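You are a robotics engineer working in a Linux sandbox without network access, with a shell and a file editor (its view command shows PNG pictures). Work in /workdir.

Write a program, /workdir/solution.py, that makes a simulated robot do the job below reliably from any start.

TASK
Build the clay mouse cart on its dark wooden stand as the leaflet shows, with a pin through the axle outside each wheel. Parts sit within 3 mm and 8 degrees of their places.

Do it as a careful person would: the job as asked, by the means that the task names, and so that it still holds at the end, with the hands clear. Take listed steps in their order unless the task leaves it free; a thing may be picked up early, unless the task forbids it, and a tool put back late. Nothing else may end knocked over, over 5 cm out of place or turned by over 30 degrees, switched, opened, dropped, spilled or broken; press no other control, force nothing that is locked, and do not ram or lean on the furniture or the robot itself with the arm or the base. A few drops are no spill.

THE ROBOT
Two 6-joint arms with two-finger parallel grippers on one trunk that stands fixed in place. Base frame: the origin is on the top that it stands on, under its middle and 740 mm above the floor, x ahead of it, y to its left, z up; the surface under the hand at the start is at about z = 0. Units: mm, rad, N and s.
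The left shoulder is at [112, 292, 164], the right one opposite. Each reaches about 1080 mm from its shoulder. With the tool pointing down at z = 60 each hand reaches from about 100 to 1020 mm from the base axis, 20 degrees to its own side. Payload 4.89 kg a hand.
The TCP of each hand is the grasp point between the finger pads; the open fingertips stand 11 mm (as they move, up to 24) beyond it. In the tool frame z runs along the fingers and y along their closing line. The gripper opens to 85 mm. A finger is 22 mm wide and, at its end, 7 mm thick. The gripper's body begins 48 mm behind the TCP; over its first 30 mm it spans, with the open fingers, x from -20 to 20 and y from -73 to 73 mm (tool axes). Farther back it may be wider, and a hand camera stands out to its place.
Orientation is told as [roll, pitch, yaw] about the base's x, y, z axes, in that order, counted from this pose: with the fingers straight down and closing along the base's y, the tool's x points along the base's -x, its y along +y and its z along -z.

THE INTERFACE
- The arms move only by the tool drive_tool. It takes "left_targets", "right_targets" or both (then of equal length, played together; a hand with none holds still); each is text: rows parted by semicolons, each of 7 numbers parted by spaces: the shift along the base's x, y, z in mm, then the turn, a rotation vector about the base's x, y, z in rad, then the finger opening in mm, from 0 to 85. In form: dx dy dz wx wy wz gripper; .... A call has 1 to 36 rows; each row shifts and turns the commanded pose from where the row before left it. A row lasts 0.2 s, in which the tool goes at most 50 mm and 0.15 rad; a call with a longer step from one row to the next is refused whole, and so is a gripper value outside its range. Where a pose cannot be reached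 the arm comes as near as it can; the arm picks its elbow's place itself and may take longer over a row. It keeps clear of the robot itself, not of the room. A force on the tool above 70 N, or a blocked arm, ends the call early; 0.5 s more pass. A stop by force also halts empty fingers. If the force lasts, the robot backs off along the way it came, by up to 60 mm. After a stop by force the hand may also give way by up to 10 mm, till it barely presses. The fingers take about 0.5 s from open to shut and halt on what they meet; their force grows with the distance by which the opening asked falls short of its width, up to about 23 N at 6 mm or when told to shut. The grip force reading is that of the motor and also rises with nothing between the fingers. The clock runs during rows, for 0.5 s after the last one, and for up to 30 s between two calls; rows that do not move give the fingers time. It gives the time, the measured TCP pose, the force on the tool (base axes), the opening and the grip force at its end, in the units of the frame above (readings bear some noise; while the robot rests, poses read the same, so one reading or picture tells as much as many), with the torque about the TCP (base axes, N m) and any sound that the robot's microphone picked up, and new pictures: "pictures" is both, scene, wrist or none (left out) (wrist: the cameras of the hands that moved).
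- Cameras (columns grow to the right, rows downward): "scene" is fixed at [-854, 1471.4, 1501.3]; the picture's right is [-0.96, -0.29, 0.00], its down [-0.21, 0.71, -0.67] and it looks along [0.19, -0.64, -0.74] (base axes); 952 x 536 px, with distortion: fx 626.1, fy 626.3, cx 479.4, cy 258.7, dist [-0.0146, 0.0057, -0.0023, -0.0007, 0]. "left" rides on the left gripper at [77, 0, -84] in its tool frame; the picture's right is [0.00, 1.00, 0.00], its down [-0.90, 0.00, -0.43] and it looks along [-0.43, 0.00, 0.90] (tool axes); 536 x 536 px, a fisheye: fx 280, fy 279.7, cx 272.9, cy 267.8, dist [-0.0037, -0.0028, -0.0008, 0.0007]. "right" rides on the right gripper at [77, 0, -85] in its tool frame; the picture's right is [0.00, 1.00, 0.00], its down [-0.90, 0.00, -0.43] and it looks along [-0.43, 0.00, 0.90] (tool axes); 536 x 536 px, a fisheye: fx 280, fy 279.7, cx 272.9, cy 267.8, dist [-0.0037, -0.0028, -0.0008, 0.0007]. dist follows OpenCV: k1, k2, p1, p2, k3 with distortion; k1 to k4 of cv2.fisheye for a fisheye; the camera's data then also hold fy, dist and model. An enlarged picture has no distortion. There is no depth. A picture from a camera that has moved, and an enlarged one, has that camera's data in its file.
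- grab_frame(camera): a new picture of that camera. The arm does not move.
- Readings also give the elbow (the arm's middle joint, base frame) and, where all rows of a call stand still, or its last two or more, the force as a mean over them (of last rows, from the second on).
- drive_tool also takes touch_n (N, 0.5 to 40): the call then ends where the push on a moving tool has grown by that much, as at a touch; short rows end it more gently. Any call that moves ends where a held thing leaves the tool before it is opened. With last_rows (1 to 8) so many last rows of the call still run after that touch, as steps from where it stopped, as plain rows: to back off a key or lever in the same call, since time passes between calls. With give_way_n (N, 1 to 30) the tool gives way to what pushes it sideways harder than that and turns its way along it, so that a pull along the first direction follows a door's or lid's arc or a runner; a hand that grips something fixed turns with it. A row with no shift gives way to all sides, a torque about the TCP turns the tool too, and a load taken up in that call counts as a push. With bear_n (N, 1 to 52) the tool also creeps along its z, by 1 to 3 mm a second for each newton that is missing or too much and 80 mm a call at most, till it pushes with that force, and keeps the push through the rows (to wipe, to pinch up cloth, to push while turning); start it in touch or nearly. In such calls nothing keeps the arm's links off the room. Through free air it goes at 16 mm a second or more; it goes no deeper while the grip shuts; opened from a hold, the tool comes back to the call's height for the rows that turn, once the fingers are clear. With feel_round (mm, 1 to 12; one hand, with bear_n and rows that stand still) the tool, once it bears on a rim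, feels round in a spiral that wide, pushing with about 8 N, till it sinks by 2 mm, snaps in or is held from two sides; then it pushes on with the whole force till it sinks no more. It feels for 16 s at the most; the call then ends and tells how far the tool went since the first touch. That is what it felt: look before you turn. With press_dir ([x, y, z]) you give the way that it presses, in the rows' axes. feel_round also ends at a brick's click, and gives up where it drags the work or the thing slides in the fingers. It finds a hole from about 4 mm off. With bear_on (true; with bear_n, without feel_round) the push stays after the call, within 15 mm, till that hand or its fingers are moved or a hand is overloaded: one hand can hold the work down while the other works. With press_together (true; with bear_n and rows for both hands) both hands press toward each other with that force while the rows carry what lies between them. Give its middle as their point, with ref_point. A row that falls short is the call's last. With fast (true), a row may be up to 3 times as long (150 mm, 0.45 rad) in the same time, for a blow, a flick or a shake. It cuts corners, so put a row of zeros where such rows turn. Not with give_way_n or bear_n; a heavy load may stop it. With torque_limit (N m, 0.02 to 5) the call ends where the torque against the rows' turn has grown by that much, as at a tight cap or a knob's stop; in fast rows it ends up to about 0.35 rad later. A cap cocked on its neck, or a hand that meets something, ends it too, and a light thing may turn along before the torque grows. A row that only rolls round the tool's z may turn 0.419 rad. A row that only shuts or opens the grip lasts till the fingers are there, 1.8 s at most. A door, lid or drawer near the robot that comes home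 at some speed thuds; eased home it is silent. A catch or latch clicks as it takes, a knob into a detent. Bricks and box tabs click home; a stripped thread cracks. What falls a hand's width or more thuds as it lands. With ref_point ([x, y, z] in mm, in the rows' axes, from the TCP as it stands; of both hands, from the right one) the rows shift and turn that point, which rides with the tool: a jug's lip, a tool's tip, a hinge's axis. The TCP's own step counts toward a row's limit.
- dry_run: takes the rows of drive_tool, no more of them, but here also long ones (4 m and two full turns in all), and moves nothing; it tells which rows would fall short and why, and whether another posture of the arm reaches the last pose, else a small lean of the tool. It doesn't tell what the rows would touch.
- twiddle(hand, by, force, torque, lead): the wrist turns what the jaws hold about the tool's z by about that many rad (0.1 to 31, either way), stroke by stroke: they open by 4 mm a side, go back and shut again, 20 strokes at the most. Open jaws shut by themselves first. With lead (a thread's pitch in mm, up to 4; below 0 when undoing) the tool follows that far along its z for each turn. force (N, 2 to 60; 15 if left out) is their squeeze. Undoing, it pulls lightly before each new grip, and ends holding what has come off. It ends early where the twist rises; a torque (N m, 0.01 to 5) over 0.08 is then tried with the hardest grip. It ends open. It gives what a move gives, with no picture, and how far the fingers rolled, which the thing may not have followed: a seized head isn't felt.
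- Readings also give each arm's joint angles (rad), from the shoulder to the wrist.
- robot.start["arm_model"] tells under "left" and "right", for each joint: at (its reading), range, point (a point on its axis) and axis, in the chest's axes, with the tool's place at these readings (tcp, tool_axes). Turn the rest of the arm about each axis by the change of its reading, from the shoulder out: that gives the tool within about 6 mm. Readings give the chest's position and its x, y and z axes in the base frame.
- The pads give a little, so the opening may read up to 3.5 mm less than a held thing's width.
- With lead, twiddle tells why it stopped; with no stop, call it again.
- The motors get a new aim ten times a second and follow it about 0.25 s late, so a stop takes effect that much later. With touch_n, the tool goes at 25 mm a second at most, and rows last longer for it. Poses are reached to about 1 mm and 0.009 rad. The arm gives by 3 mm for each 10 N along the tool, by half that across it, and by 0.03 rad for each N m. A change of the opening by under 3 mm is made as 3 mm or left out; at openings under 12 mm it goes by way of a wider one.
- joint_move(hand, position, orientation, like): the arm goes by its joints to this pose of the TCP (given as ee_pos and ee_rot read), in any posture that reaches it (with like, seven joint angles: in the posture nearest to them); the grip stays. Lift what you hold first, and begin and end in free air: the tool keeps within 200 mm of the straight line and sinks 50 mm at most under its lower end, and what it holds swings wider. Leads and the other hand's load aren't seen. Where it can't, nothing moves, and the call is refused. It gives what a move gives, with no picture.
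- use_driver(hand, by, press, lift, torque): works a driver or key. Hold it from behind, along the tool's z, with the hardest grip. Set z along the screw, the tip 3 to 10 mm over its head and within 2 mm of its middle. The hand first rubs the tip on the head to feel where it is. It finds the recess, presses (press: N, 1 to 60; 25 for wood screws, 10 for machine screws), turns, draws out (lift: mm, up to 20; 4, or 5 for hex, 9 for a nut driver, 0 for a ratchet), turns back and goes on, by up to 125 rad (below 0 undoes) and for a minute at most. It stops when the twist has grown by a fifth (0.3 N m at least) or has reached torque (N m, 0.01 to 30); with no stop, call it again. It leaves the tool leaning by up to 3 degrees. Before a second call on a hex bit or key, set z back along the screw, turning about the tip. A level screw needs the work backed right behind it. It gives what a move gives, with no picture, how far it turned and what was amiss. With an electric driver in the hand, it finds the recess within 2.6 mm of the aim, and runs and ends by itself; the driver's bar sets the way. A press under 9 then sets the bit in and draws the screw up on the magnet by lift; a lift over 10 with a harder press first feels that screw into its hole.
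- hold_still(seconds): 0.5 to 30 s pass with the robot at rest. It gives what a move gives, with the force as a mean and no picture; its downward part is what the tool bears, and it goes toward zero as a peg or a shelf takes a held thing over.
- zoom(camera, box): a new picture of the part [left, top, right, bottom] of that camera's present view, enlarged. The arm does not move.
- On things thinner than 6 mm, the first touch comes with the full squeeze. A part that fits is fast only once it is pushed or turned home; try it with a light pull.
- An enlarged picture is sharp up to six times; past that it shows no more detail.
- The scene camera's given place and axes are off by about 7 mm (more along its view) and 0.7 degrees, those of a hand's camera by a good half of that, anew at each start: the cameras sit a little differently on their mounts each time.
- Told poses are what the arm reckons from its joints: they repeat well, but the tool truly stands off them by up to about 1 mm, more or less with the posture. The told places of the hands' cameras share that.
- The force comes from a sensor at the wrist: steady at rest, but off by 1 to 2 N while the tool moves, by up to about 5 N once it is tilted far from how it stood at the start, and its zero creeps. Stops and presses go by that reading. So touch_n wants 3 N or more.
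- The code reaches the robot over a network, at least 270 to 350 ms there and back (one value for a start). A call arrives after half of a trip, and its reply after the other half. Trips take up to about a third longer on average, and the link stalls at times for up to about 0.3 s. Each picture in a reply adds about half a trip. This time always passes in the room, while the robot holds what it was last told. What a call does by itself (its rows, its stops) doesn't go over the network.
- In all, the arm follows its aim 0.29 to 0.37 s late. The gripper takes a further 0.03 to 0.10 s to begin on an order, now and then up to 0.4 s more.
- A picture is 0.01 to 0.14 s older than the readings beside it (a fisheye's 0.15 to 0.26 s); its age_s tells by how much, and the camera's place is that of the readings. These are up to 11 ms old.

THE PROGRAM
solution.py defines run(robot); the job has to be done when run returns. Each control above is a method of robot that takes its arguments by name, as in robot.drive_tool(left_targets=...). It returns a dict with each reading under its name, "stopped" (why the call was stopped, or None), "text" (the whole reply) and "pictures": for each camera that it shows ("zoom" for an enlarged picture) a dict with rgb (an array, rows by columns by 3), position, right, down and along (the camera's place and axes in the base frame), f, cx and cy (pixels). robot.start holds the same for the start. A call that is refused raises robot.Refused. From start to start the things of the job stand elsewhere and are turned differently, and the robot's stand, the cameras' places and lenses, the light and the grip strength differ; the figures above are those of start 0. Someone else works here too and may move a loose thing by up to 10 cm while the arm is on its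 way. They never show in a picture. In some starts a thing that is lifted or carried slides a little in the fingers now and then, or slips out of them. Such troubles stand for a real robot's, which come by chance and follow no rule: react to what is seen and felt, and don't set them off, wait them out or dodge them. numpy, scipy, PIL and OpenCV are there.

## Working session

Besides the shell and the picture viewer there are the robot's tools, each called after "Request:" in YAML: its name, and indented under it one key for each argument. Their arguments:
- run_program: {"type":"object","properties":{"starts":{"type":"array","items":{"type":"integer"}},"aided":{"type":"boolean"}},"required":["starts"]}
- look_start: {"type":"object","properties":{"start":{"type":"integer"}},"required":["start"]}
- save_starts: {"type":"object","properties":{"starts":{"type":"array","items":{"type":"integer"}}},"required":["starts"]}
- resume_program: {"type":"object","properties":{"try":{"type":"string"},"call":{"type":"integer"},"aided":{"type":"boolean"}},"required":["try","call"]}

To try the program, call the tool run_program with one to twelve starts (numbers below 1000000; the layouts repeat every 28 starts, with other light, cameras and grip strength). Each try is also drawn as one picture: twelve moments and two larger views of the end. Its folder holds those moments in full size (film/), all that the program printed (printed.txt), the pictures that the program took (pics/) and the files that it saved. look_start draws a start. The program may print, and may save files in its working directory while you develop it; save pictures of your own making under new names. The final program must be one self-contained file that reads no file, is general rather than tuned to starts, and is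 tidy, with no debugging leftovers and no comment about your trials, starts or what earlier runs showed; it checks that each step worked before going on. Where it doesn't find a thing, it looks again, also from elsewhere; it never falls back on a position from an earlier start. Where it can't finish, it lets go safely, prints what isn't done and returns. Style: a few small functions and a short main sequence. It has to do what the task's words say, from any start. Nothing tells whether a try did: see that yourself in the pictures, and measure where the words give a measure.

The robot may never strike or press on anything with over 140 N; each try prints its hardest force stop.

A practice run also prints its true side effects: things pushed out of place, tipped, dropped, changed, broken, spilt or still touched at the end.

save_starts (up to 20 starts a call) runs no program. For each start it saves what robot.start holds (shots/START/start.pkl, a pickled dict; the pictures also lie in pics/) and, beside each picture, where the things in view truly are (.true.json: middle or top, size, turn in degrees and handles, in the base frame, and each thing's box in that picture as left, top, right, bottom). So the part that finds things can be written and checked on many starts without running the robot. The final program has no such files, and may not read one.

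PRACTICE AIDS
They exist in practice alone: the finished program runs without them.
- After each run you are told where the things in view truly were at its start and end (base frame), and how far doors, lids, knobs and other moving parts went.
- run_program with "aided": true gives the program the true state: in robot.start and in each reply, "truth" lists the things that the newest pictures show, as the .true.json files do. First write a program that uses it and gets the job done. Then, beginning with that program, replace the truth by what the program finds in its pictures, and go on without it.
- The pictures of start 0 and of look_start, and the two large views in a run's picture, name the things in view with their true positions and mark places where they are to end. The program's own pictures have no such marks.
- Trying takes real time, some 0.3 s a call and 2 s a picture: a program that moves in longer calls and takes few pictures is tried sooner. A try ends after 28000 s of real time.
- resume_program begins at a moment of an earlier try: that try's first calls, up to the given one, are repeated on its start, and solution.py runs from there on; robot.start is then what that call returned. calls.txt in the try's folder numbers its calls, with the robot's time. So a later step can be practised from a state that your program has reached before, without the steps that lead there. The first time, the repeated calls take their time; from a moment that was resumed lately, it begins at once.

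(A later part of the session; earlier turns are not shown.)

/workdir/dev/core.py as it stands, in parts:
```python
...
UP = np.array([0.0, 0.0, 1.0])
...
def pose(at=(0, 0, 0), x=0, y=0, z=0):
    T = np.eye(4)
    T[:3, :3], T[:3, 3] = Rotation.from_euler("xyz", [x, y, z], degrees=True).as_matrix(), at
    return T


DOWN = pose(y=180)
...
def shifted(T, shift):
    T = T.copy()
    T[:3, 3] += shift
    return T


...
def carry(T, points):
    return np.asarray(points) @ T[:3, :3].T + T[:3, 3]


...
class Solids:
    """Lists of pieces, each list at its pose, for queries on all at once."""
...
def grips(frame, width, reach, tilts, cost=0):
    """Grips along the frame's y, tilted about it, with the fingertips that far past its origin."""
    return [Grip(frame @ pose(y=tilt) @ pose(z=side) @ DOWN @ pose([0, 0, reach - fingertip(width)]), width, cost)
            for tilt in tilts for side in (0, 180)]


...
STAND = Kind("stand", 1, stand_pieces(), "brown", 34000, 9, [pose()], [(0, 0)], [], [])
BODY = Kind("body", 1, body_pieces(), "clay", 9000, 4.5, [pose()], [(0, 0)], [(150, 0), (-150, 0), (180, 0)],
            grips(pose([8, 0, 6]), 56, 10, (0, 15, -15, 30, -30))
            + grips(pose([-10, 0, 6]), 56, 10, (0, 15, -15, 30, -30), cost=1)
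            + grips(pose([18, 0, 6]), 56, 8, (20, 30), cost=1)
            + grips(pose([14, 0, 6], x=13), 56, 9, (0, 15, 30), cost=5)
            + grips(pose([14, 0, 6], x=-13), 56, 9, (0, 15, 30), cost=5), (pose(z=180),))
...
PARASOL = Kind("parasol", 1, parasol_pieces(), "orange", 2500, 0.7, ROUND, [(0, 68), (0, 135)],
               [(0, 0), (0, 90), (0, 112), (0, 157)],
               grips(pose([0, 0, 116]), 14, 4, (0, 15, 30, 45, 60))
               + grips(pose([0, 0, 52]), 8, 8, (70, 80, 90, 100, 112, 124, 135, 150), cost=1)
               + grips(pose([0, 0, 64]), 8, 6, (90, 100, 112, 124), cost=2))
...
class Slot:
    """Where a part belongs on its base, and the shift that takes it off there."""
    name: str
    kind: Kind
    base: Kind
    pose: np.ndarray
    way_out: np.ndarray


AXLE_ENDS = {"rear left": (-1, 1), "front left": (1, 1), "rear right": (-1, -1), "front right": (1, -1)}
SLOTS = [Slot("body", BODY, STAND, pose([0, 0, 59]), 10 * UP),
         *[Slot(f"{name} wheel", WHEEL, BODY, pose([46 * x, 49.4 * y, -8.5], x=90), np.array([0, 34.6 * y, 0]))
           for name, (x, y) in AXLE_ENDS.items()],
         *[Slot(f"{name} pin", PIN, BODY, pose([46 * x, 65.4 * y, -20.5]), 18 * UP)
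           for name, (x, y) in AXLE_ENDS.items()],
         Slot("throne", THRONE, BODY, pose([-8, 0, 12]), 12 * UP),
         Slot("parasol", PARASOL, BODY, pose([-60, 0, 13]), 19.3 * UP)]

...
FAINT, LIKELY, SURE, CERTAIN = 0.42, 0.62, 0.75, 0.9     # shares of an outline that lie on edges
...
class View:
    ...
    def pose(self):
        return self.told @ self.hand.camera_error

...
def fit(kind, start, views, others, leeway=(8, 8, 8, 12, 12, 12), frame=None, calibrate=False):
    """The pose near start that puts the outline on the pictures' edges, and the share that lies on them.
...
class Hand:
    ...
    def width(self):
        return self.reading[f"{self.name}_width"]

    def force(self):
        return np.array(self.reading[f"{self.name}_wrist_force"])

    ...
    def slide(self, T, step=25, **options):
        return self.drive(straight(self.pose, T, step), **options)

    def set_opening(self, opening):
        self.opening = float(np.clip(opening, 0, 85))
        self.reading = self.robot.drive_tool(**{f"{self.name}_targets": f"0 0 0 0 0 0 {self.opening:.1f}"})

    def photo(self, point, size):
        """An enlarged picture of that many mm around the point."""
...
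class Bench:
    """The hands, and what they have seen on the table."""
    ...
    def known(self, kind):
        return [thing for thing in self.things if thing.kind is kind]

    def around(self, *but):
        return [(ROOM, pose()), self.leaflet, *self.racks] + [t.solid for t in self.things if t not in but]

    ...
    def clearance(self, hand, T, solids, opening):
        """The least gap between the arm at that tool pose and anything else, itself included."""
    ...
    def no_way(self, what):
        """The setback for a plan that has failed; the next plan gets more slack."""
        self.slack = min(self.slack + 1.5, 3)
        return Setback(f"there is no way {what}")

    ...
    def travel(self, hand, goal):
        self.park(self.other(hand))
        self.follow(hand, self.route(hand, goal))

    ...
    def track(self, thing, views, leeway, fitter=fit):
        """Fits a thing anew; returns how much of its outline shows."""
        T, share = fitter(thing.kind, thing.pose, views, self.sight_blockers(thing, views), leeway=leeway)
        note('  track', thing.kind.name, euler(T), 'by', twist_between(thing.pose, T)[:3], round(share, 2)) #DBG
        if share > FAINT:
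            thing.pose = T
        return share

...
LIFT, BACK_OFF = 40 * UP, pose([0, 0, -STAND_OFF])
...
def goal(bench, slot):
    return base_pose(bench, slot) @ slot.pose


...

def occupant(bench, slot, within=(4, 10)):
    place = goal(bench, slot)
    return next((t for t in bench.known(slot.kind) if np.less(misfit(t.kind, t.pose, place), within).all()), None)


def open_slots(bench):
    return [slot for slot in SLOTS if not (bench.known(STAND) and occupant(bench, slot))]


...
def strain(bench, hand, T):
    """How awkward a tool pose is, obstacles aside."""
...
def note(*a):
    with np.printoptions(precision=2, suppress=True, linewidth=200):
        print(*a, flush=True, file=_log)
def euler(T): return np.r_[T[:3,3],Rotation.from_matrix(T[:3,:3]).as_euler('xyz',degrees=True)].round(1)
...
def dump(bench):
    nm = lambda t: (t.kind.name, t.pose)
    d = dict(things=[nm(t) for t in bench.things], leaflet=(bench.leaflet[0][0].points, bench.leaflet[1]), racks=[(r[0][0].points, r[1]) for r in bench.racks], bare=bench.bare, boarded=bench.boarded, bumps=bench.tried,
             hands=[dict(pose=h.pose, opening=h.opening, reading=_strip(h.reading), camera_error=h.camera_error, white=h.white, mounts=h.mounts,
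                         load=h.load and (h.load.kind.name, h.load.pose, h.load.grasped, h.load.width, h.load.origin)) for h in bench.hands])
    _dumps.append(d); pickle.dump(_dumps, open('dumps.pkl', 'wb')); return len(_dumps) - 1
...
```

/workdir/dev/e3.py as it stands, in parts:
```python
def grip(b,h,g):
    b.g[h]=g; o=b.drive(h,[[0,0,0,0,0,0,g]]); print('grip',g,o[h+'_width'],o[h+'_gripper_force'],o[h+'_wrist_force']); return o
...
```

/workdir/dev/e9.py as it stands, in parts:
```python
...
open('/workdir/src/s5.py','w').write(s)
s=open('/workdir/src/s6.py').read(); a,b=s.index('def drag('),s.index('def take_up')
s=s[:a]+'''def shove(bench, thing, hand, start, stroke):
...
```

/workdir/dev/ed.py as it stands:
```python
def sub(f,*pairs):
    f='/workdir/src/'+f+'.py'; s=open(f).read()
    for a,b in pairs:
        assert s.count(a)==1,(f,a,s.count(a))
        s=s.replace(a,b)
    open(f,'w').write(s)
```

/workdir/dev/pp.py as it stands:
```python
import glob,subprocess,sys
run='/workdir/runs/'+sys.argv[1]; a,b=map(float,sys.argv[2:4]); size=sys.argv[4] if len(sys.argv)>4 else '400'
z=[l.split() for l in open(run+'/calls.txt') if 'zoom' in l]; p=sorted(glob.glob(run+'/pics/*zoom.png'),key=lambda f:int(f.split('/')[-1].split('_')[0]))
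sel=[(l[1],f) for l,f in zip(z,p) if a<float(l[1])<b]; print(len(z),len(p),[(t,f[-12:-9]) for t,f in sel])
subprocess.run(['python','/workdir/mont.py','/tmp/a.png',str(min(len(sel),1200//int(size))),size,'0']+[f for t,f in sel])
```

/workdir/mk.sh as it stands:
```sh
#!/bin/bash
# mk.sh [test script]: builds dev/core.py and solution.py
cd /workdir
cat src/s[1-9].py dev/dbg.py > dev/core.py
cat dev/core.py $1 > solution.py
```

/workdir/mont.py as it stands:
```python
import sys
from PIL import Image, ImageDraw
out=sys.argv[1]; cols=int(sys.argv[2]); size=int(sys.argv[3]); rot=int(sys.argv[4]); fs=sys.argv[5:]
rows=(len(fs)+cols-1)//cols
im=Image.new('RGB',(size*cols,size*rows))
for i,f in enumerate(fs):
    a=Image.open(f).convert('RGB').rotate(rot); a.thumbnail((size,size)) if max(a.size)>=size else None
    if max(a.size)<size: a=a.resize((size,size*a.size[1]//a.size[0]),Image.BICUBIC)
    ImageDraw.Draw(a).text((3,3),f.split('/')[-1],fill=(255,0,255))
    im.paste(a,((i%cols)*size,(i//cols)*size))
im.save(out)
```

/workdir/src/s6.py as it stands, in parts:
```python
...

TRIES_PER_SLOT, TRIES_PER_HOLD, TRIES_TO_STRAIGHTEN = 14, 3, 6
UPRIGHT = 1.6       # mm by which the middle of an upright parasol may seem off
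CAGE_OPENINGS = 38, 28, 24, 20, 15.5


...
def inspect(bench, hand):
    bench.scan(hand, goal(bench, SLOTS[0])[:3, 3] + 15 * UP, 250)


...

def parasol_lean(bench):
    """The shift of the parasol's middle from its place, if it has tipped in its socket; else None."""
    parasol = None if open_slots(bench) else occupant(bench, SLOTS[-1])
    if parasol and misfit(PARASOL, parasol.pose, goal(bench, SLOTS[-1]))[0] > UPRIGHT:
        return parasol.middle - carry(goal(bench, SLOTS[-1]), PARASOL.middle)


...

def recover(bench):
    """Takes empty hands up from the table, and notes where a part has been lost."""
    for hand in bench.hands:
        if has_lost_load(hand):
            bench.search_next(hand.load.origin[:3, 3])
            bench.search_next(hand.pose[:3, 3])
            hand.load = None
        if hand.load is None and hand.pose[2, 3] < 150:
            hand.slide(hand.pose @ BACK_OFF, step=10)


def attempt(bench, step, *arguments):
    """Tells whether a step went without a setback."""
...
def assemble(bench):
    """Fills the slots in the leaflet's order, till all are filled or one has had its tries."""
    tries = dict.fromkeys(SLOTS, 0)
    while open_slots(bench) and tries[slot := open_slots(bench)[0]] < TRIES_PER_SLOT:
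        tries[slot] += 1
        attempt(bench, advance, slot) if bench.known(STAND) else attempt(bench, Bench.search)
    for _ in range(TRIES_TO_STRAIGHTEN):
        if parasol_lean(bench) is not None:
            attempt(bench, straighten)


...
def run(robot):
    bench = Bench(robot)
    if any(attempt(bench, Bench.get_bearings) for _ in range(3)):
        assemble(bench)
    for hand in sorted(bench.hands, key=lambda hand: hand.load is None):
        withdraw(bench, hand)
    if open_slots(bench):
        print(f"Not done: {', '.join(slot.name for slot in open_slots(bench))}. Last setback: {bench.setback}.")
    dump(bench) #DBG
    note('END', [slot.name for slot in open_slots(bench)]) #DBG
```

```bash
cd /workdir && grep -E '^(E|STOP)' runs/022_start146/log.txt | cut -c1-170
```

```text
E 0 grip [-1.97 -2.86 -0.33] [([402.0, 151.0, 137.0], 3)]
E     in knob [-1.15 -5.81  0.32] tool [ 0.2   0.04 20.4 ] 0.97 38.4 [0.7 0.4 0. ] [([402.0, 151.0, 137.0], 3)]
E     held knob [-0.99  0.57  0.16] tool [ 0.12  0.06 20.5 ] 0.96 13.5 [0.5 0.9 0.1] [([403.0, 153.0, 137.0], 0)]
E     moved knob [-0.26  0.13  0.2 ] tool [-0.53  0.38 20.46] 0.98 13.5 [ 1.6  0.6 -0.9] [([403.0, 153.0, 137.0], 0)]
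E     loose knob [-0.04  0.37  0.22] tool [-0.56  0.39 20.43] 0.95 15.6 [ 0.8  0.8 -1. ] [([403.0, 153.0, 137.0], 0)]
E     open knob [-0.05  0.36  0.29] tool [-0.56  0.39 20.43] 0.95 38.4 [ 0.8  0.8 -0.7] [([403.0, 153.0, 137.0], 0)]
E  -> None [([403.0, 153.0, 137.0], 0)]
E 1 slow [-2.9   0.22 -0.11] [([400.0, 154.0, 137.0], 3)]
E     in knob [-0.45  6.44  0.23] tool [ 0.27 -0.09 20.75] 0.96 38.4 [ 0.9  0.3 -0.4] [([400.0, 154.0, 137.0], 3)]
E     at knob [-0.6   6.05  0.12] tool [ 0.22 -5.9  21.02] 1.0 20.4 [ 1.1  0.7 -0.8] [([400.0, 154.0, 137.0], 3)]
E     pushed knob [-0.77  0.66  0.  ] tool [ 0.79  3.08 20.55] 0.96 20.4 [ 1.4  0.5 -0.4] [([403.0, 154.0, 137.0], 0)]
E     open knob [-0.83  0.58 -0.02] tool [ 0.79  3.08 20.55] 0.97 38.4 [ 1.3  0.6 -0.4] [([403.0, 154.0, 137.0], 0)]
E  -> None [([403.0, 154.0, 137.0], 0)]
E 2 grip0 [ 2.69 -1.07 -0.38] [([406.0, 152.0, 137.0], 3)]
E     in knob [-0.56  5.37  0.4 ] tool [ 0.23  0.02 20.38] 0.96 38.4 [1.6 0.7 0. ] [([406.0, 152.0, 137.0], 3)]
E     held knob [-0.59 -0.19  0.15] tool [ 0.3   0.25 20.55] 0.97 14.1 [1.4 0.4 0.6] [([403.0, 153.0, 137.0], 1)]
E     loose knob [-1.56  1.13  0.14] tool [ 0.31  0.24 20.56] 0.93 16.5 [ 1.4  0.3 -0.3] [([404.0, 153.0, 137.0], 1)]
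E     open knob [-3.32  5.67  0.36] tool [ 0.31  0.23 20.56] 0.86 38.4 [ 1.4  0.4 -0.2] [([406.0, 151.0, 137.0], 4)]
E  -> [ 2.44 -2.45 -0.44] [([406.0, 151.0, 137.0], 4)]
E 3 grip [ 2.44 -2.45 -0.44] [([406.0, 151.0, 137.0], 4)]
E     in knob [0.66 5.41 0.41] tool [-0.5   0.79 20.54] 0.93 37.5 [ 0.7  0.  -0.2] [([406.0, 151.0, 137.0], 4)]
E     held knob [ 0.61 -0.73  0.19] tool [-0.49  0.81 20.65] 0.94 14.1 [0.5 0.  0.2] [([403.0, 153.0, 137.0], 1)]
E     moved knob [-0.19  0.29  0.26] tool [ 0.21 -0.02 20.7 ] 0.95 14.1 [0.9 0.5 0.3] [([403.0, 152.0, 137.0], 1)]
E     loose knob [-0.05 -0.3   0.27] tool [ 0.27 -0.05 20.64] 0.95 16.5 [ 0.7 -0.1 -0.3] [([403.0, 153.0, 137.0], 0)]
E     open knob [-0.04 -0.28  0.26] tool [ 0.27 -0.04 20.64] 0.96 38.4 [0.7 0.  0. ] [([403.0, 153.0, 137.0], 0)]
E  -> None [([403.0, 153.0, 137.0], 0)]
E 4 slow [1.99 1.81 0.02] [([406.0, 156.0, 137.0], 4)]
E     in knob [-0.48  5.75  0.34] tool [-0.96 -0.23 20.76] 0.96 38.4 [1.2 0.9 0.1] [([406.0, 156.0, 137.0], 4)]
E     at knob [-0.16  5.49  0.34] tool [-0.42 -5.81 20.65] 0.96 19.5 [ 0.8  1.  -0.1] [([406.0, 156.0, 137.0], 4)]
E     pushed knob [-1.15  0.89  0.18] tool [ 0.48  1.94 20.66] 0.97 19.5 [1.1 0.8 0. ] [([404.0, 154.0, 137.0], 1)]
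E     open knob [-0.53  5.84  0.32] tool [ 0.47  1.93 20.65] 0.95 38.4 [1.3 0.8 0.1] [([406.0, 156.0, 137.0], 4)]
E  -> [2.37 2.15 0.17] [([406.0, 156.0, 137.0], 4)]
E 5 grip0 [2.37 2.15 0.17] [([406.0, 156.0, 137.0], 4)]
E     in knob [-0.27  5.91  0.3 ] tool [-0.67  0.24 20.53] 0.97 38.4 [0.6 0.4 0. ] [([406.0, 156.0, 137.0], 4)]
E     held knob [-0.9  -1.03  0.13] tool [ 0.12  1.07 20.56] 0.97 14.1 [1.1 0.7 0.7] [([403.0, 153.0, 137.0], 1)]
E     loose knob [-0.92 -1.22  0.11] tool [ 0.14  1.1  20.57] 0.96 16.5 [0.7 0.2 0.1] [([403.0, 153.0, 137.0], 1)]
E     open knob [-0.91 -1.21  0.09] tool [ 0.14  1.1  20.57] 0.95 38.4 [0.5 0.3 0.3] [([403.0, 153.0, 137.0], 1)]
E  -> None [([403.0, 153.0, 137.0], 1)]
E 6 grip [ 2.6   0.16 -0.14] [([406.0, 154.0, 137.0], 3)]
E     in knob [-0.04  5.51  0.42] tool [-0.31 -0.35 20.65] 0.98 38.1 [0.7 0.6 0.6] [([406.0, 154.0, 137.0], 3)]
E     held knob [-0.15  0.53  0.24] tool [ 0.49 -0.29 20.15] 0.99 14.1 [0.5 0.4 0.8] [([403.0, 154.0, 137.0], 1)]
E     moved knob [-0.14  0.18  0.24] tool [ 0.48  0.03 20.16] 1.0 14.1 [1.9 0.  0.4] [([403.0, 154.0, 137.0], 1)]
E     loose knob [-0.17  0.04  0.24] tool [ 0.46  0.07 20.14] 0.99 16.5 [0.6 0.3 0.7] [([403.0, 154.0, 137.0], 1)]
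E     open knob [-0.13  0.06  0.23] tool [ 0.46  0.07 20.15] 0.99 38.4 [0.9 0.1 0.4] [([403.0, 154.0, 137.0], 1)]
E  -> None [([403.0, 154.0, 137.0], 1)]
E 7 slow [-0.17  2.01 -0.28] [([403.0, 156.0, 137.0], 3)]
E     in knob [-1.    5.52  0.47] tool [ 0.21  0.3  20.73] 0.94 38.4 [1.  0.1 0.3] [([403.0, 156.0, 137.0], 3)]
E     at knob [-1.15  5.19  0.37] tool [ 0.48 -5.6  20.71] 0.96 20.4 [ 0.8  0.3 -0.4] [([403.0, 156.0, 137.0], 3)]
E     pushed knob [-0.67  0.65  0.32] tool [-0.56  2.95 20.3 ] 0.95 20.4 [ 0.8 -0.1 -0.1] [([403.0, 153.0, 137.0], 1)]
E     open knob [-0.71  0.58  0.39] tool [-0.56  2.94 20.3 ] 0.96 38.4 [ 0.6 -0.3 -0.1] [([403.0, 153.0, 137.0], 1)]
E  -> None [([403.0, 153.0, 137.0], 1)]
E 8 grip0 [-2.19  2.18 -0.44] [([401.0, 156.0, 137.0], 4)]
E     in knob [-0.74  6.79  0.49] tool [-0.2  -0.47 20.83] 0.95 37.5 [ 0.4  0.7 -0.3] [([401.0, 156.0, 137.0], 4)]
E     held knob [-0.73  0.89  0.19] tool [-0.2  -0.47 20.83] 0.97 14.1 [ 0.5  0.6 -0.1] [([403.0, 154.0, 137.0], 1)]
E     loose knob [0.27 0.12 0.17] tool [-0.21 -0.46 20.83] 0.98 15.6 [ 0.5  0.6 -0.3] [([403.0, 153.0, 137.0], 0)]
E     open knob [-0.21 -2.63  0.25] tool [-0.21 -0.46 20.83] 0.97 38.4 [ 0.6  0.7 -0.2] [([404.0, 152.0, 137.0], 1)]
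E  -> [ 1.1  -1.47 -0.49] [([404.0, 152.0, 137.0], 1)]
E 9 grip [ 1.1  -1.47 -0.49] [([404.0, 152.0, 137.0], 1)]
E     in knob [0.41 2.05 0.31] tool [-0.42  1.02 19.87] 0.97 38.1 [0.5 0.7 0.3] [([404.0, 152.0, 137.0], 1)]
E     held knob [ 0.34 -0.6   0.24] tool [-0.36  0.97 19.96] 0.99 13.5 [0.1 0.6 0.7] [([403.0, 153.0, 137.0], 0)]
E     moved knob [0.   0.84 0.14] tool [-0.15 -0.26 20.11] 0.98 13.5 [-0.5  1.9  0.2] [([404.0, 153.0, 137.0], 1)]
E     loose knob [-0.42  0.05  0.23] tool [-0.38 -0.4  20.05] 0.96 15.6 [0.9 0.7 0.1] [([403.0, 153.0, 137.0], 0)]
E     open knob [2.96 4.24 0.26] tool [-0.38 -0.41 19.95] 0.98 38.4 [0.8 0.6 0. ] [([406.0, 152.0, 137.0], 3)]
E  -> [ 2.62 -1.32 -0.44] [([406.0, 152.0, 137.0], 3)]
E 10 slow [ 2.62 -1.32 -0.44] [([406.0, 152.0, 137.0], 3)]
E     in knob [2.77 5.22 0.46] tool [-2.16  0.39 20.62] 0.95 38.1 [0.4 1.  0. ] [([406.0, 152.0, 137.0], 3)]
E     at knob [2.93 5.21 0.3 ] tool [-1.78 -5.69 20.05] 0.95 20.1 [ 0.7  1.6 -0.7] [([406.0, 152.0, 137.0], 3)]
E     pushed knob [ 0.13 -0.13  0.01] tool [-2.44  3.24 20.05] 0.24 20.1 [ 1.   0.4 -0.3] [([405.0, 156.0, 137.0], 4)]
E     open knob [ 0.28 -0.23  0.01] tool [-2.43  3.25 20.06] 0.24 38.1 [ 1.   0.7 -0.6] [([405.0, 156.0, 137.0], 4)]
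E  -> [ 1.51  2.24 -0.18] [([405.0, 156.0, 137.0], 4)]
E 11 grip0 [ 1.51  2.24 -0.18] [([405.0, 156.0, 137.0], 4)]
E     in knob [0.04 6.51 0.46] tool [-0.58 -0.33 20.14] 0.95 38.1 [0.8 1.5 0.3] [([405.0, 156.0, 137.0], 4)]
E     held knob [-0.14  1.25  0.22] tool [ 0.37 -0.92 20.36] 0.99 13.5 [0.5 0.7 0.5] [([403.0, 154.0, 137.0], 1)]
E     loose knob [-0.71  2.03  0.21] tool [ 0.43 -0.84 20.36] 0.97 15.6 [0.5 1.  0.1] [([404.0, 154.0, 137.0], 1)]
E     open knob [-1.59  7.11  0.47] tool [ 0.43 -0.84 20.36] 0.92 38.4 [0.6 0.7 0.5] [([406.0, 156.0, 137.0], 4)]
E  -> [ 1.93  2.   -0.3 ] [([406.0, 156.0, 137.0], 4)]
```

```bash
cd /workdir && python - <<'E'
import re,sys
sys.path.insert(0,'dev')
from ed import sub
s=open('src/s6.py').read()
a=s.index('def parasol_lean(bench):'); b=s.index('def recover(bench):')
new='''def knob_offset(bench, T):
    """How far the knob of a parasol at T is from over its socket."""
    return (carry(T, KNOB) - carry(goal(bench, SLOTS[-1]), KNOB)) * [1, 1, 0]


def unfinished(bench):
    """The open slots; when all are filled, the parasol's if that has tipped in its socket."""
    if slots := open_slots(bench):
        return slots
    return SLOTS[-1:] if norm(knob_offset(bench, occupant(bench, SLOTS[-1]).pose)) > UPRIGHT else []


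def centre_knob(bench, hand, parasol):
    for _ in range(4):
        views = [hand.photo(parasol.middle, 190)]
        bench.track(bench.known(BODY)[0], views, (1, 1, 0.4, 0.4, 0.4, 1))
        place = goal(bench, SLOTS[-1])
        T, share = fit(PARASOL, place, views, bench.around(parasol)[1:], (0.3, 0.3, 0.3, 4, 4, 0.1), place)
        note('  knob', knob_offset(bench, T), round(share, 2), hand.width(), hand.force()) #DBG
        if share < LIKELY or not 0.4 < norm(knob_offset(bench, T)) < UPRIGHT:
            return
        hand.slide(shifted(hand.pose, -0.7 * knob_offset(bench, T)))


def straighten(bench):
    """Takes the tipped parasol by its knob, stands it on its point, and lets go gently."""
    parasol, place = occupant(bench, SLOTS[-1]), goal(bench, SLOTS[-1])
    x, y, _ = knob_offset(bench, parasol.pose)
    tools = [pose(place[:3, 3], z=np.degrees(np.arctan2(-x, y))) @ grip.pose for grip in PARASOL.grips[:2]]
    solids = Solids(bench.around(parasol))
    ways = [way for way in product(bench.hands, tools) if bench.clearance(*way, solids, KNOB_OPENINGS[-1]) > 4]
    if not ways:
        raise bench.no_way("to the parasol's knob")
    hand, tool = min(ways, key=lambda way: strain(bench, *way))
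    note('mount STRA', hand.name, x, y, euler(tool @ DOWN), dump(bench)) #DBG
    hand.set_opening(KNOB_OPENINGS[-1])
    bench.travel(hand, tool @ BACK_OFF)
    if hand.slide(tool, step=4, touch_n=4):
        hand.set_opening(0)
        centre_knob(bench, hand, parasol)
        for opening in KNOB_OPENINGS:
            hand.set_opening(opening)
            bench.robot.hold_still(seconds=3)
    hand.slide(hand.pose @ BACK_OFF, step=10)
    inspect(bench, hand)


'''
open('src/s6.py','w').write(s[:a]+new+s[b:])
sub('s6',('''TRIES_PER_SLOT, TRIES_PER_HOLD, TRIES_TO_STRAIGHTEN = 14, 3, 6
UPRIGHT = 1.6       # mm by which the middle of an upright parasol may seem off
CAGE_OPENINGS = 38, 28, 24, 20, 15.5
''','''TRIES_PER_SLOT, TRIES_PER_HOLD = 16, 3
KNOB, KNOB_OPENINGS = 116 * UP, (16, 19.5, 38)
UPRIGHT = 2.8       # mm by which the knob of an upright parasol may seem off
'''),
('''    while open_slots(bench) and tries[slot := open_slots(bench)[0]] < TRIES_PER_SLOT:
        tries[slot] += 1
        attempt(bench, advance, slot) if bench.known(STAND) else attempt(bench, Bench.search)
    for _ in range(TRIES_TO_STRAIGHTEN):
        if parasol_lean(bench) is not None:
            attempt(bench, straighten)
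''','''    while unfinished(bench) and tries[slot := unfinished(bench)[0]] < TRIES_PER_SLOT:
        tries[slot] += 1
        if not bench.known(STAND):
            attempt(bench, Bench.search)
        elif slot in open_slots(bench):
            attempt(bench, advance, slot)
        else:
            attempt(bench, straighten)
'''),
('''    if open_slots(bench):
        print(f"Not done: {', '.join(slot.name for slot in open_slots(bench))}. Last''','''    if unfinished(bench):
        print(f"Not done: {', '.join(slot.name for slot in unfinished(bench))}. Last'''),
("note('END', [slot.name for slot in open_slots(bench)])","note('END', [slot.name for slot in unfinished(bench)])"))
sub('s1',('''    way_out: np.ndarray

''','''    way_out: np.ndarray
    play: float = 4     # mm by which a part may seem off, and still be on it

'''),("19.3 * UP)]","19.3 * UP, play=5.5)]"))
sub('s5',('''def occupant(bench, slot, within=(4, 10)):
    place = goal(bench, slot)
''','''def occupant(bench, slot, within=None):
    place, within = goal(bench, slot), within or (slot.play, 10)
'''))
E
./mk.sh; for s in 143 147; do echo == $s; awk '/^plan parasol/{f=1} f' runs/019_start$s/log.txt | grep -vE '^  track (wheel|pin|throne|stand)|rival' | cut -c1-130 | head -120 | awk 'NR<=75'; done | head -90
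```

```text
== 143
plan parasol [ 302.8 -344.5   89.3  165.6   43.  -113.1] 30 30 9.1
pick parasol right [ 305.  -292.9   59.4   -0.1   65.1   87.5] 8 28 872.7
  track parasol [ 303.3 -344.1   89.2  165.5   43.1 -113.1] by [ 0.52  0.43 -0.07] 0.9
  track parasol [ 303.2 -343.9   89.1  165.6   43.1 -113.1] by [-0.13  0.22 -0.1 ] 0.99
  width 8.0 [ 3.  -1.3 -0.8]
  weight [ 0.2  0.7 -1. ]
  weight [-0.3  0.9 -0.3]
  load [ 0.  -0.   0.   0.   0.3  0.1] 0.99 8.0
  load [-0.  -0.   0.1  0.1  0.8  0.1] 0.99 8.0
mount parasol [424.5  99.2 131.8  -0.2 -70.2  80.1] 16 5.0 899.7
  load [-0.1 -0.1 -0.  -0.   0.   0. ] 1.0 8.0
  load [-0.5 -0.2  0.1 -0.2 -0.8  0. ] 1.0 8.0
  track body [ 366.9  106.9   61.4   -0.3    0.3 -175.2] by [-0.42 -1.96  0.34] 0.84
  miss [70.75  0.84] [ 3.1 -0.5  4.8] None
  load [-0.1 -0.1 -0.  -0.   0.   0.1] 1.0 8.0
  load [-0.6 -0.1  0.1 -0.1 -1.2 -0. ] 1.0 8.0
  track body [ 367.   106.5   60.9   -0.3    0.2 -174.7] by [-0.32 -2.34 -0.15] 0.8
  miss [25.1   0.41] [ 2.7 -0.2  5.4] None
  load [-0.  -0.1  0.2  0.  -0.1  0.1] 0.99 8.0
  load [-1.  -0.1  0.3 -0.1 -2.6 -0. ] 0.99 8.0
  track body [ 367.3  106.    60.8   -0.2   -0.  -175.3] by [-0.04 -2.85 -0.33] 0.76
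  miss [16.24  2.18] [3.7 1.4 6.8] None
  load [-0.1 -0.1  0.1  0.   0.1  0.1] 1.0 8.0
  load [-0.6 -0.1  0.3 -0.  -1.3  0. ] 1.0 8.0
  track body [ 366.9  106.2   60.9   -0.2    0.1 -174.8] by [-0.41 -2.65 -0.23] 0.82
  miss [23.52  1.29] [2.6 0.5 4.3] None
  load [-0.  -0.1  0.2  0.   0.   0.1] 1.0 8.0
  load [-0.5 -0.1  0.3 -0.  -1.2 -0. ] 1.0 8.0
  track body [ 366.9  106.5   60.9   -0.3    0.1 -174.8] by [-0.39 -2.29 -0.18] 0.91
  miss [23.89  0.38] [ 2.3 -0.7  4.7] None
  load [-0.1 -0.1  0.3 -0.  -0.2  0.1] 0.99 8.0
  load [-0.9 -0.1  0.7 -0.1 -3.6 -0. ] 1.0 8.0
  track body [ 367.2  106.2   60.9   -0.2    0.1 -175.3] by [-0.16 -2.67 -0.22] 0.78
  miss [16.75  1.69] [3.3 0.4 5.7] STOP
  load [-0.  -0.1  0.2  0.  -0.1  0.1] 1.0 8.0
  load [-0.5 -0.1  0.4 -0.  -1.2  0. ] 1.0 8.0
  track body [ 366.6  106.2   60.9   -0.3    0.2 -174.8] by [-0.73 -2.64 -0.2 ] 0.88
  miss [23.45  2.4 ] [2.8 0.2 4.5] None
  load [-0.  -0.1  0.2 -0.   0.   0.1] 1.0 8.0
  load [-0.6 -0.1  0.3 -0.1 -1.3 -0. ] 1.0 8.0
  track body [ 366.6  106.2   60.8   -0.3    0.1 -174.8] by [-0.73 -2.66 -0.25] 0.88
  miss [24.52  1.38] [2.3 0.  4.4] None
  load [ 0.  -0.1  0.3 -0.  -0.   0. ] 1.0 8.0
  load [-0.4 -0.1  0.3 -0.1 -0.9 -0. ] 1.0 8.0
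  track body [ 366.9  106.4   61.    -0.3    0.2 -174.8] by [-0.39 -2.43 -0.13] 0.85
  miss [24.3   1.28] [ 3.  -0.5  4.9] None
  load [-0.  -0.1  0.3 -0.  -0.   0.1] 1.0 8.0
  load [-0.7 -0.1  0.5 -0.1 -2.  -0. ] 0.99 8.0
  track body [ 367.3  106.    60.9   -0.2    0.1 -175.3] by [-0.03 -2.78 -0.16] 0.81
  miss [19.22  0.98] [ 3.5 -0.7  5. ] STOP
  load [-0.  -0.1  0.3 -0.  -0.   0.1] 1.0 8.0
  load [-0.6 -0.1  0.4 -0.1 -1.5  0. ] 1.0 8.0
  track body [ 367.   108.5   60.9   -0.1   -0.2 -175.1] by [-0.32 -0.34 -0.19] 0.72
  miss [23.96  1.62] [3.1 0.1 4. ] None
  load [-0.  -0.1  0.3 -0.   0.   0.1] 1.0 8.0
  load [-0.7 -0.1  0.5 -0.1 -1.6 -0. ] 1.0 8.0
  track body [ 366.9  106.4   60.9   -0.3    0.1 -174.7] by [-0.48 -2.42 -0.17] 0.88
  miss [24.24  2.77] [ 3.1 -0.6  4.5] None
  load [ 0.  -0.1  0.4 -0.   0.1  0. ] 1.0 8.0
  load [-0.5 -0.   0.4  0.1 -1.1 -0.1] 0.95 8.0
  track body [ 366.9  106.1   60.8   -0.3    0.1 -174.8] by [-0.42 -2.69 -0.31] 0.81
  miss [23.84  1.64] [3.5 0.4 4.3] None
  load [ 0.  -0.1  0.4  0.  -0.   0.1] 1.0 8.0
  load [ 0.6 -0.1  2.1 -0.1 -4.7 -0. ] 0.99 8.0
  track body [ 367.3  106.    60.8   -0.2   -0.  -175.3] by [-0.04 -2.85 -0.33] 0.79
  miss [15.73  2.68] [ 3.1 -0.1  5. ] None
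  load [ 0.  -0.1  0.4  0.   0.1  0. ] 1.0 8.0
  load [-0.3 -0.1  0.4 -0.  -0.6 -0. ] 1.0 8.0
  track body [ 366.9  106.5   60.9   -0.3    0.2 -174.7] by [-0.43 -2.33 -0.18] 0.88
  miss [23.89  3.8 ] [ 3.1 -0.2  4.7] None
  load [ 0.  -0.1  0.4 -0.   0.1  0. ] 1.0 8.0
  load [-0.4 -0.1  0.4 -0.  -0.6 -0. ] 1.0 8.0
  track body [ 366.8  106.1   60.9   -0.3    0.1 -174.9] by [-0.54 -2.77 -0.25] 0.84
  miss [23.91  1.81] [3.  0.4 4.5] None
  load [ 0.  -0.1  0.4 -0.   0.1  0. ] 1.0 8.0
== 147
plan parasol [ 381.6 -245.4   88.9 -156.9   39.8   39.2] 35 30 inf
  aside parasol 35 True
pick parasol right [ 336.7 -240.4   63.6  -30.2  -36.5   -1.6] 8 28 867.7
  track parasol [ 382.3 -246.    88.9 -156.9   39.8   39.4] by [ 0.75 -0.6   0.01] 0.91
  track parasol [ 382.4 -246.1   88.9 -156.8   39.7   39.6] by [ 0.07 -0.14 -0.03] 0.93
  width 7.6 [-2.7 -3.   1.3]
  weight [-0.4 -0.4 -0.7]
  weight [-0.4 -0.5 -0.1]
  load [ 0.1  0.2  0.2 -0.1  0.5  0.1] 0.9 7.6
  load [-0.1  0.2  0.4 -0.1  0.7  0.1] 0.89 7.6
aside True 0 [ 472.5 -240.     2.6  -65.    27.6  102.2] [ 432.2 -240.2   35.7    0.1   31.6    0.2] 913.1
  load [ 0.2  0.3  0.1  0.   0.5 -0. ] 0.92 7.6
  load [0.4 0.3 0.5 0.1 0.7 0. ] 0.91 7.6
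```

```bash
cd /workdir && awk '/^plan parasol/{f=1} f' runs/019_start143/log.txt | grep -E 'miss|SETB|mount|STOP|aside|track body' | cut -c1-130 | tail -n +22 | head -70; python dev/pp.py 019_start143 905 935 400
```

```text
  track body [ 367.   108.5   60.9   -0.1   -0.2 -175.1] by [-0.32 -0.34 -0.19] 0.72
  miss [23.96  1.62] [3.1 0.1 4. ] None
  track body [ 366.9  106.4   60.9   -0.3    0.1 -174.7] by [-0.48 -2.42 -0.17] 0.88
  miss [24.24  2.77] [ 3.1 -0.6  4.5] None
  track body [ 366.9  106.1   60.8   -0.3    0.1 -174.8] by [-0.42 -2.69 -0.31] 0.81
  miss [23.84  1.64] [3.5 0.4 4.3] None
  track body [ 367.3  106.    60.8   -0.2   -0.  -175.3] by [-0.04 -2.85 -0.33] 0.79
  miss [15.73  2.68] [ 3.1 -0.1  5. ] None
  track body [ 366.9  106.5   60.9   -0.3    0.2 -174.7] by [-0.43 -2.33 -0.18] 0.88
  miss [23.89  3.8 ] [ 3.1 -0.2  4.7] None
  track body [ 366.8  106.1   60.9   -0.3    0.1 -174.9] by [-0.54 -2.77 -0.25] 0.84
  miss [23.91  1.81] [3.  0.4 4.5] None
  track body [ 366.9  106.4   60.9   -0.2    0.2 -174.8] by [-0.39 -2.47 -0.16] 0.87
  miss [24.3   3.62] [2.5 0.4 4.9] None
  track body [ 366.9  106.1   60.9   -0.3    0.2 -174.8] by [-0.39 -2.69 -0.18] 0.86
  miss [24.04  2.17] [ 3.1 -0.3  5.1] None
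  track body [ 367.2  105.7   60.9   -0.2    0.1 -175.5] by [-0.09 -3.11 -0.23] 0.76
  miss [19.2   1.28] [ 2.7 -0.3  5.5] STOP
  track body [ 366.7  106.    60.8   -0.2    0.1 -174.9] by [-0.63 -2.87 -0.26] 0.81
  miss [23.6   2.12] [ 2.4 -0.1  4.4] None
  track body [ 366.8  106.5   61.    -0.3    0.2 -174.8] by [-0.5  -2.37 -0.14] 0.83
  miss [24.28  2.03] [ 2.8 -0.2  4.9] None
  track body [ 366.9  106.1   60.9   -0.2    0.1 -174.9] by [-0.47 -2.72 -0.2 ] 0.83
  miss [23.83  2.91] [ 2.7 -0.4  4. ] None
  track body [ 367.   106.4   60.9   -0.3    0.1 -174.9] by [-0.29 -2.42 -0.16] 0.85
  miss [24.41  2.76] [3.3 0.5 5. ] None
  track body [ 367.1  106.1   60.9   -0.2    0.  -175.3] by [-0.27 -2.75 -0.25] 0.75
  miss [15.48  3.6 ] [3.1 0.2 4.7] None
SETBACK the parasol would not go on [0, ('None', 1009.9), ('None', 775.7)]
  track body [ 366.9  108.5   60.5    0.2   -0.1 -175. ] by [-0.13  2.46 -0.31] 0.84
mount parasol [435.3 101.6 131.9   0.5 -69.8 124.7] 20 5.1 1014.6
  track body [ 368.4  107.5   61.     0.2    0.1 -175.2] by [ 1.47 -0.99  0.44] 0.81
  miss [70.63  1.29] [ 2.  -0.8  4. ] None
  track body [ 367.5  108.7   60.9    0.2    0.1 -175. ] by [0.6  0.13 0.39] 0.72
  miss [24.83  1.19] [ 2.1 -0.8  4.4] None
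  track body [ 367.8  108.4   60.9    0.1    0.  -175. ] by [ 0.82 -0.14  0.33] 0.75
  miss [24.77  0.27] [ 2.9 -0.4  4.5] None
  track body [ 368.   108.5   60.7    0.2    0.2 -175.2] by [ 1.06 -0.03  0.2 ] 0.88
  miss [14.85  0.5 ] [ 2.4 -0.6  4.2] None
  track body [ 367.9  108.6   60.6    0.1    0.2 -175.2] by [1.01 0.05 0.09] 0.87
  miss [0.61 0.13] [1.9 0.4 4.8] None
  track body [ 367.3  109.    60.8    0.    -0.1 -175.1] by [-0.68  0.41  0.21] 0.85
232 232 [('909.2', '473'), ('909.8', '474'), ('914.1', '476'), ('914.7', '477'), ('918.2', '479'), ('918.7', '480'), ('924.0', '483'), ('924.6', '484'), ('927.6', '486'), ('928.2', '488'), ('931.9', '490'), ('932.5', '491')]
```

View /tmp/a.png

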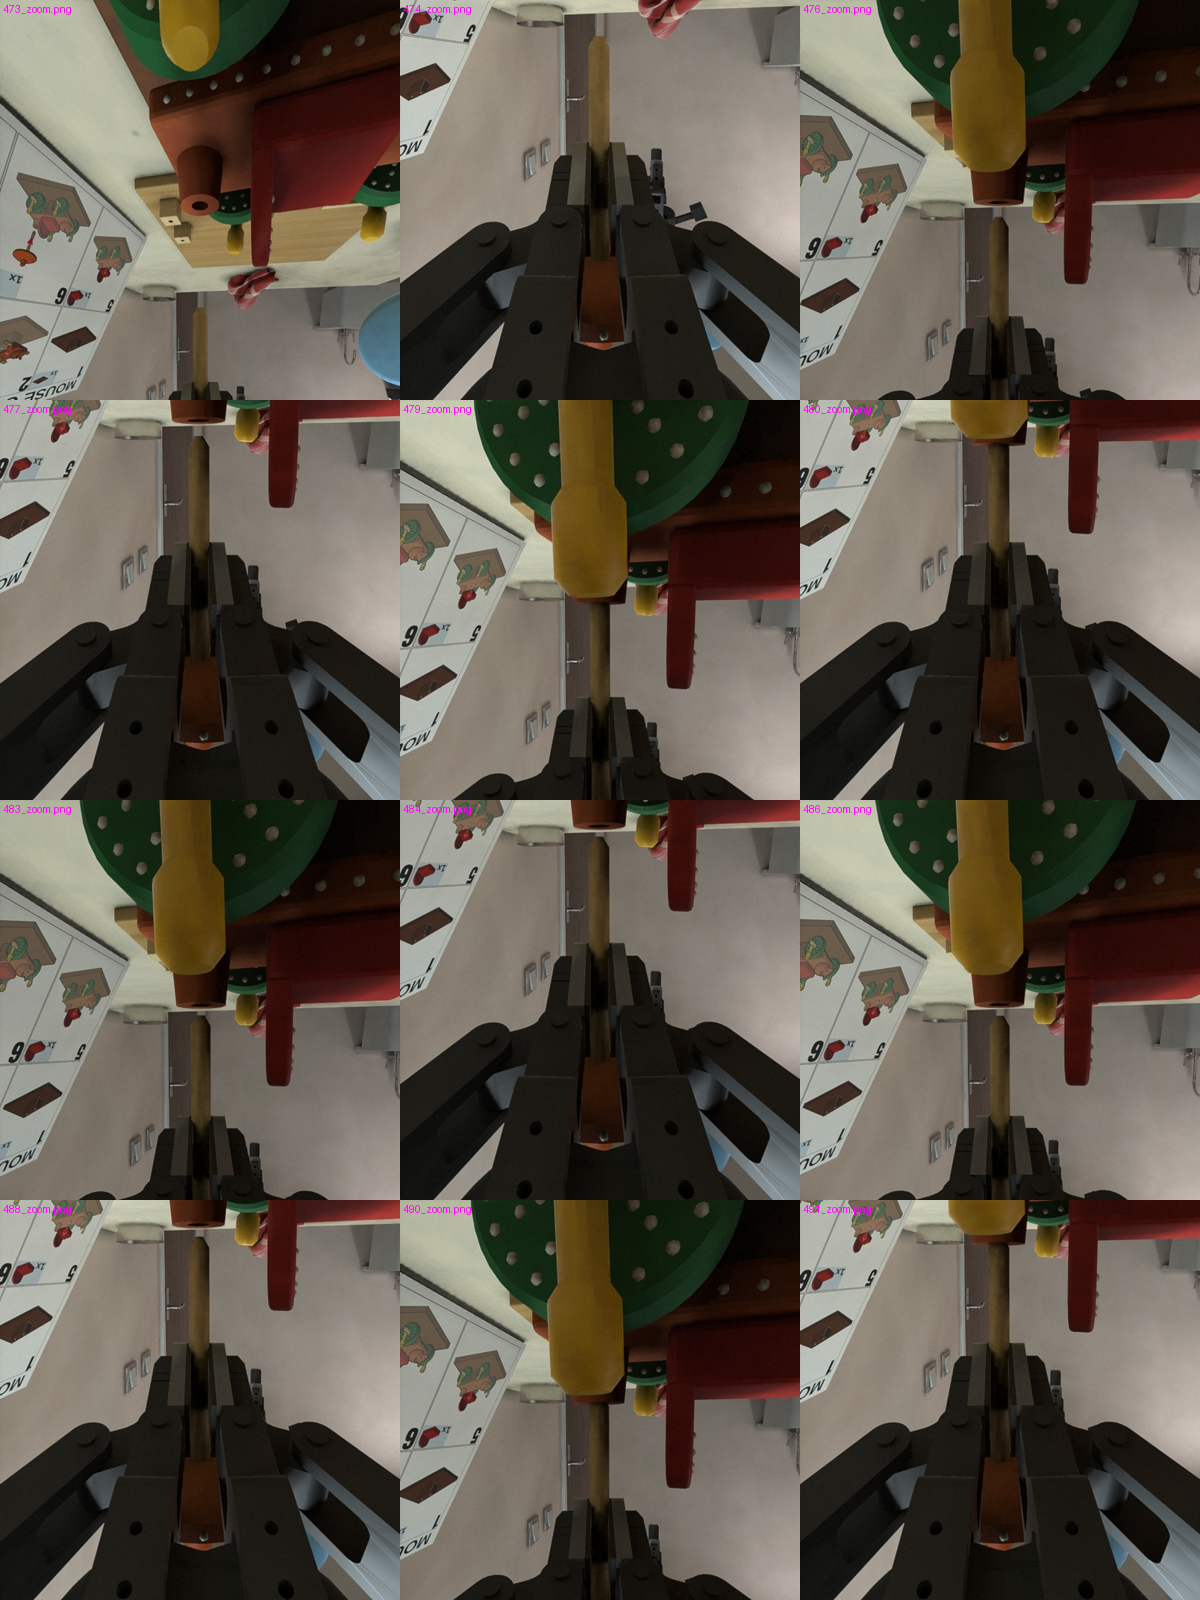

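```bash
cd /workdir && awk '/^mount parasol/{f=1} f' runs/019_start147/log.txt | grep -E 'miss|SETB|mount|STOP|aside|pick' | cut -c1-130 | head -60; echo; awk '/^plan parasol/{f=1} f' runs/019_start160/log.txt | grep -E 'miss|SETB|mount|STOP|aside|pick|weight|width|track body' | cut -c1-130 | head -40; grep -E 'SETB' runs/019_start160/log.txt runs/019_start152/log.txt
```

```text
mount parasol [ 388.   165.   204.4   -1.4  -44.9 -121.1] 34 2.2 1000.7
STOPPED stopped in row 5 (left hand): the held thing left the tool; the commanded pose is now the measured one 1005.8
SETBACK the left hand did not get through [1, ('None', 973.3), ('stopped in row 5 (left hand): the held thing left the tool; ', 10
pick parasol right [ 306.2 -326.5   59.2  -11.4   64.9   33. ] 8 28 1035.3
mount parasol [379.7 137.7 131.1   0.1 -70.5  87.8] 20 4.5 1060.2
  miss [71.78  1.37] [-0.4  1.2 -4.2] None
  miss [25.17  1.55] [-0.4  1.1 -3.5] None
  miss [23.91  0.72] [-0.5  0.8 -3.8] None
  miss [24.51  0.68] [-0.1  1.1 -3.4] None
  miss [24.29  0.56] [-0.2  0.7 -3.9] None
  miss [24.13  0.38] [-0.4  1.2 -3.8] None
  miss [16.53  1.51] [-0.4  1.4 -3.8] STOP
  miss [23.96  0.38] [-0.1  1.1 -3.9] None
  miss [17.9   0.82] [-0.9  0.8 -3.9] STOP
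  miss [23.81  0.39] [-0.4  1.1 -4. ] None
  miss [24.33  1.53] [-0.7  1.2 -3.8] None
  miss [24.09  1.84] [-0.5  1.2 -3.8] None
  miss [23.62  1.01] [-0.4  0.8 -3.6] None
  miss [19.25  0.8 ] [-0.4  1.1 -3.2] STOP
  miss [24.15  1.23] [-0.4  1.1 -4.2] None
  miss [23.71  1.  ] [-0.5  1.  -4.1] None
  miss [24.23  1.62] [-0.5  0.8 -3.9] None
  miss [14.86  2.07] [-0.4  2.7 -2.4] None
  miss [24.45  2.62] [-0.7  0.9 -3.8] None
  miss [19.28  2.3 ] [-0.5  1.3 -3. ] STOP
  miss [24.12  2.09] [-0.2  1.2 -3.3] None
  miss [24.21  2.3 ] [-0.2  1.  -3.6] None
  miss [14.35  2.83] [-0.3  0.7 -3.6] None
SETBACK the parasol would not go on [2, ('None', 1157.6), ('None', 1016.3)]
mount parasol [390.6 141.8 132.1   0.9 -70.1 131.6] 28 4.9 1162.2
  miss [71.85  2.03] [ 0.7  3.  -2.7] None
  miss [25.32  1.26] [ 1.1  3.1 -2.5] None
  miss [24.37  0.46] [ 0.7  2.9 -2.5] None
  miss [15.43  0.21] [ 0.5  3.4 -2.1] None
  miss [0.24 0.44] [ 0.6  2.9 -1.1] None

pick parasol right [ 595.5 -177.8   62.1    4.6  -54.9    0.7] 8 28 894.6
  width 7.7 [-0.8 -1.2  3.6]
  weight [ 0.9 -0.2 -0.8]
  weight [ 0.3  0.1 -0.7]
mount parasol [472.9  92.6 128.7  -0.9  79.7 -98.2] 20 6.4 919.9
  track body [414.9 114.9  61.2   0.1  -0.3 172.4] by [-0.22 -0.79 -0.02] 0.95
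  miss [72.44  0.53] [ 1.6 -1.  -1.1] None
  track body [415.2 114.5  61.2   0.1  -0.3 172.4] by [ 0.07 -1.14 -0.05] 0.83
  miss [24.47  0.06] [ 1.  -1.4 -0.5] None
  track body [415.5 114.7  61.2   0.1  -0.3 172.5] by [ 0.33 -0.95 -0.04] 0.42
SETBACK the body has moved [0, ('None', 939.1), ('None', 868.6)]
  track body [415.1 115.7  61.5   0.1  -0.2 172.7] by [-0.4   0.97  0.29] 0.88
mount parasol [472.5  92.8 128.7  -1.4  79.2 -98.7] 20 9.4 945.0
  track body [415.1 114.7  61.5   0.1  -0.2 172.2] by [ 0.06 -0.96 -0.03] 1.0
  miss [71.41  0.65] [ 1.4 -1.3 -0.8] None
  track body [415.1 114.5  61.5   0.1  -0.2 172.4] by [ 0.05 -1.16 -0.05] 0.87
  miss [24.88  1.11] [ 1.  -0.9 -0.6] None
  track body [415.2 114.5  61.5   0.1  -0.2 172.4] by [ 0.1  -1.16 -0.05] 0.91
  miss [23.86  0.18] [ 0.8 -0.9 -1.4] None
  track body [414.8 114.8  61.5   0.1  -0.2 172.4] by [-0.3  -0.91 -0.04] 0.54
  miss [16.08  0.22] [ 0.5 -0.8 -1.1] None
  track body [415.2 114.9  61.5   0.2  -0.2 172.8] by [ 0.16 -0.77 -0.04] 0.93
  miss [-0.23  0.87] [ 0.6 -0.8 -1.2] None
  track body [415.3 115.6  61.2   0.2  -0.  172.3] by [ 0.09  0.67 -0.24] 0.84
runs/019_start160/log.txt:SETBACK the body has moved [0, ('None', 939.1), ('None', 868.6)]
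runs/019_start152/log.txt:SETBACK there is no way for the right hand [1, ('None', 1015.8), ('None', 949.0)]
```

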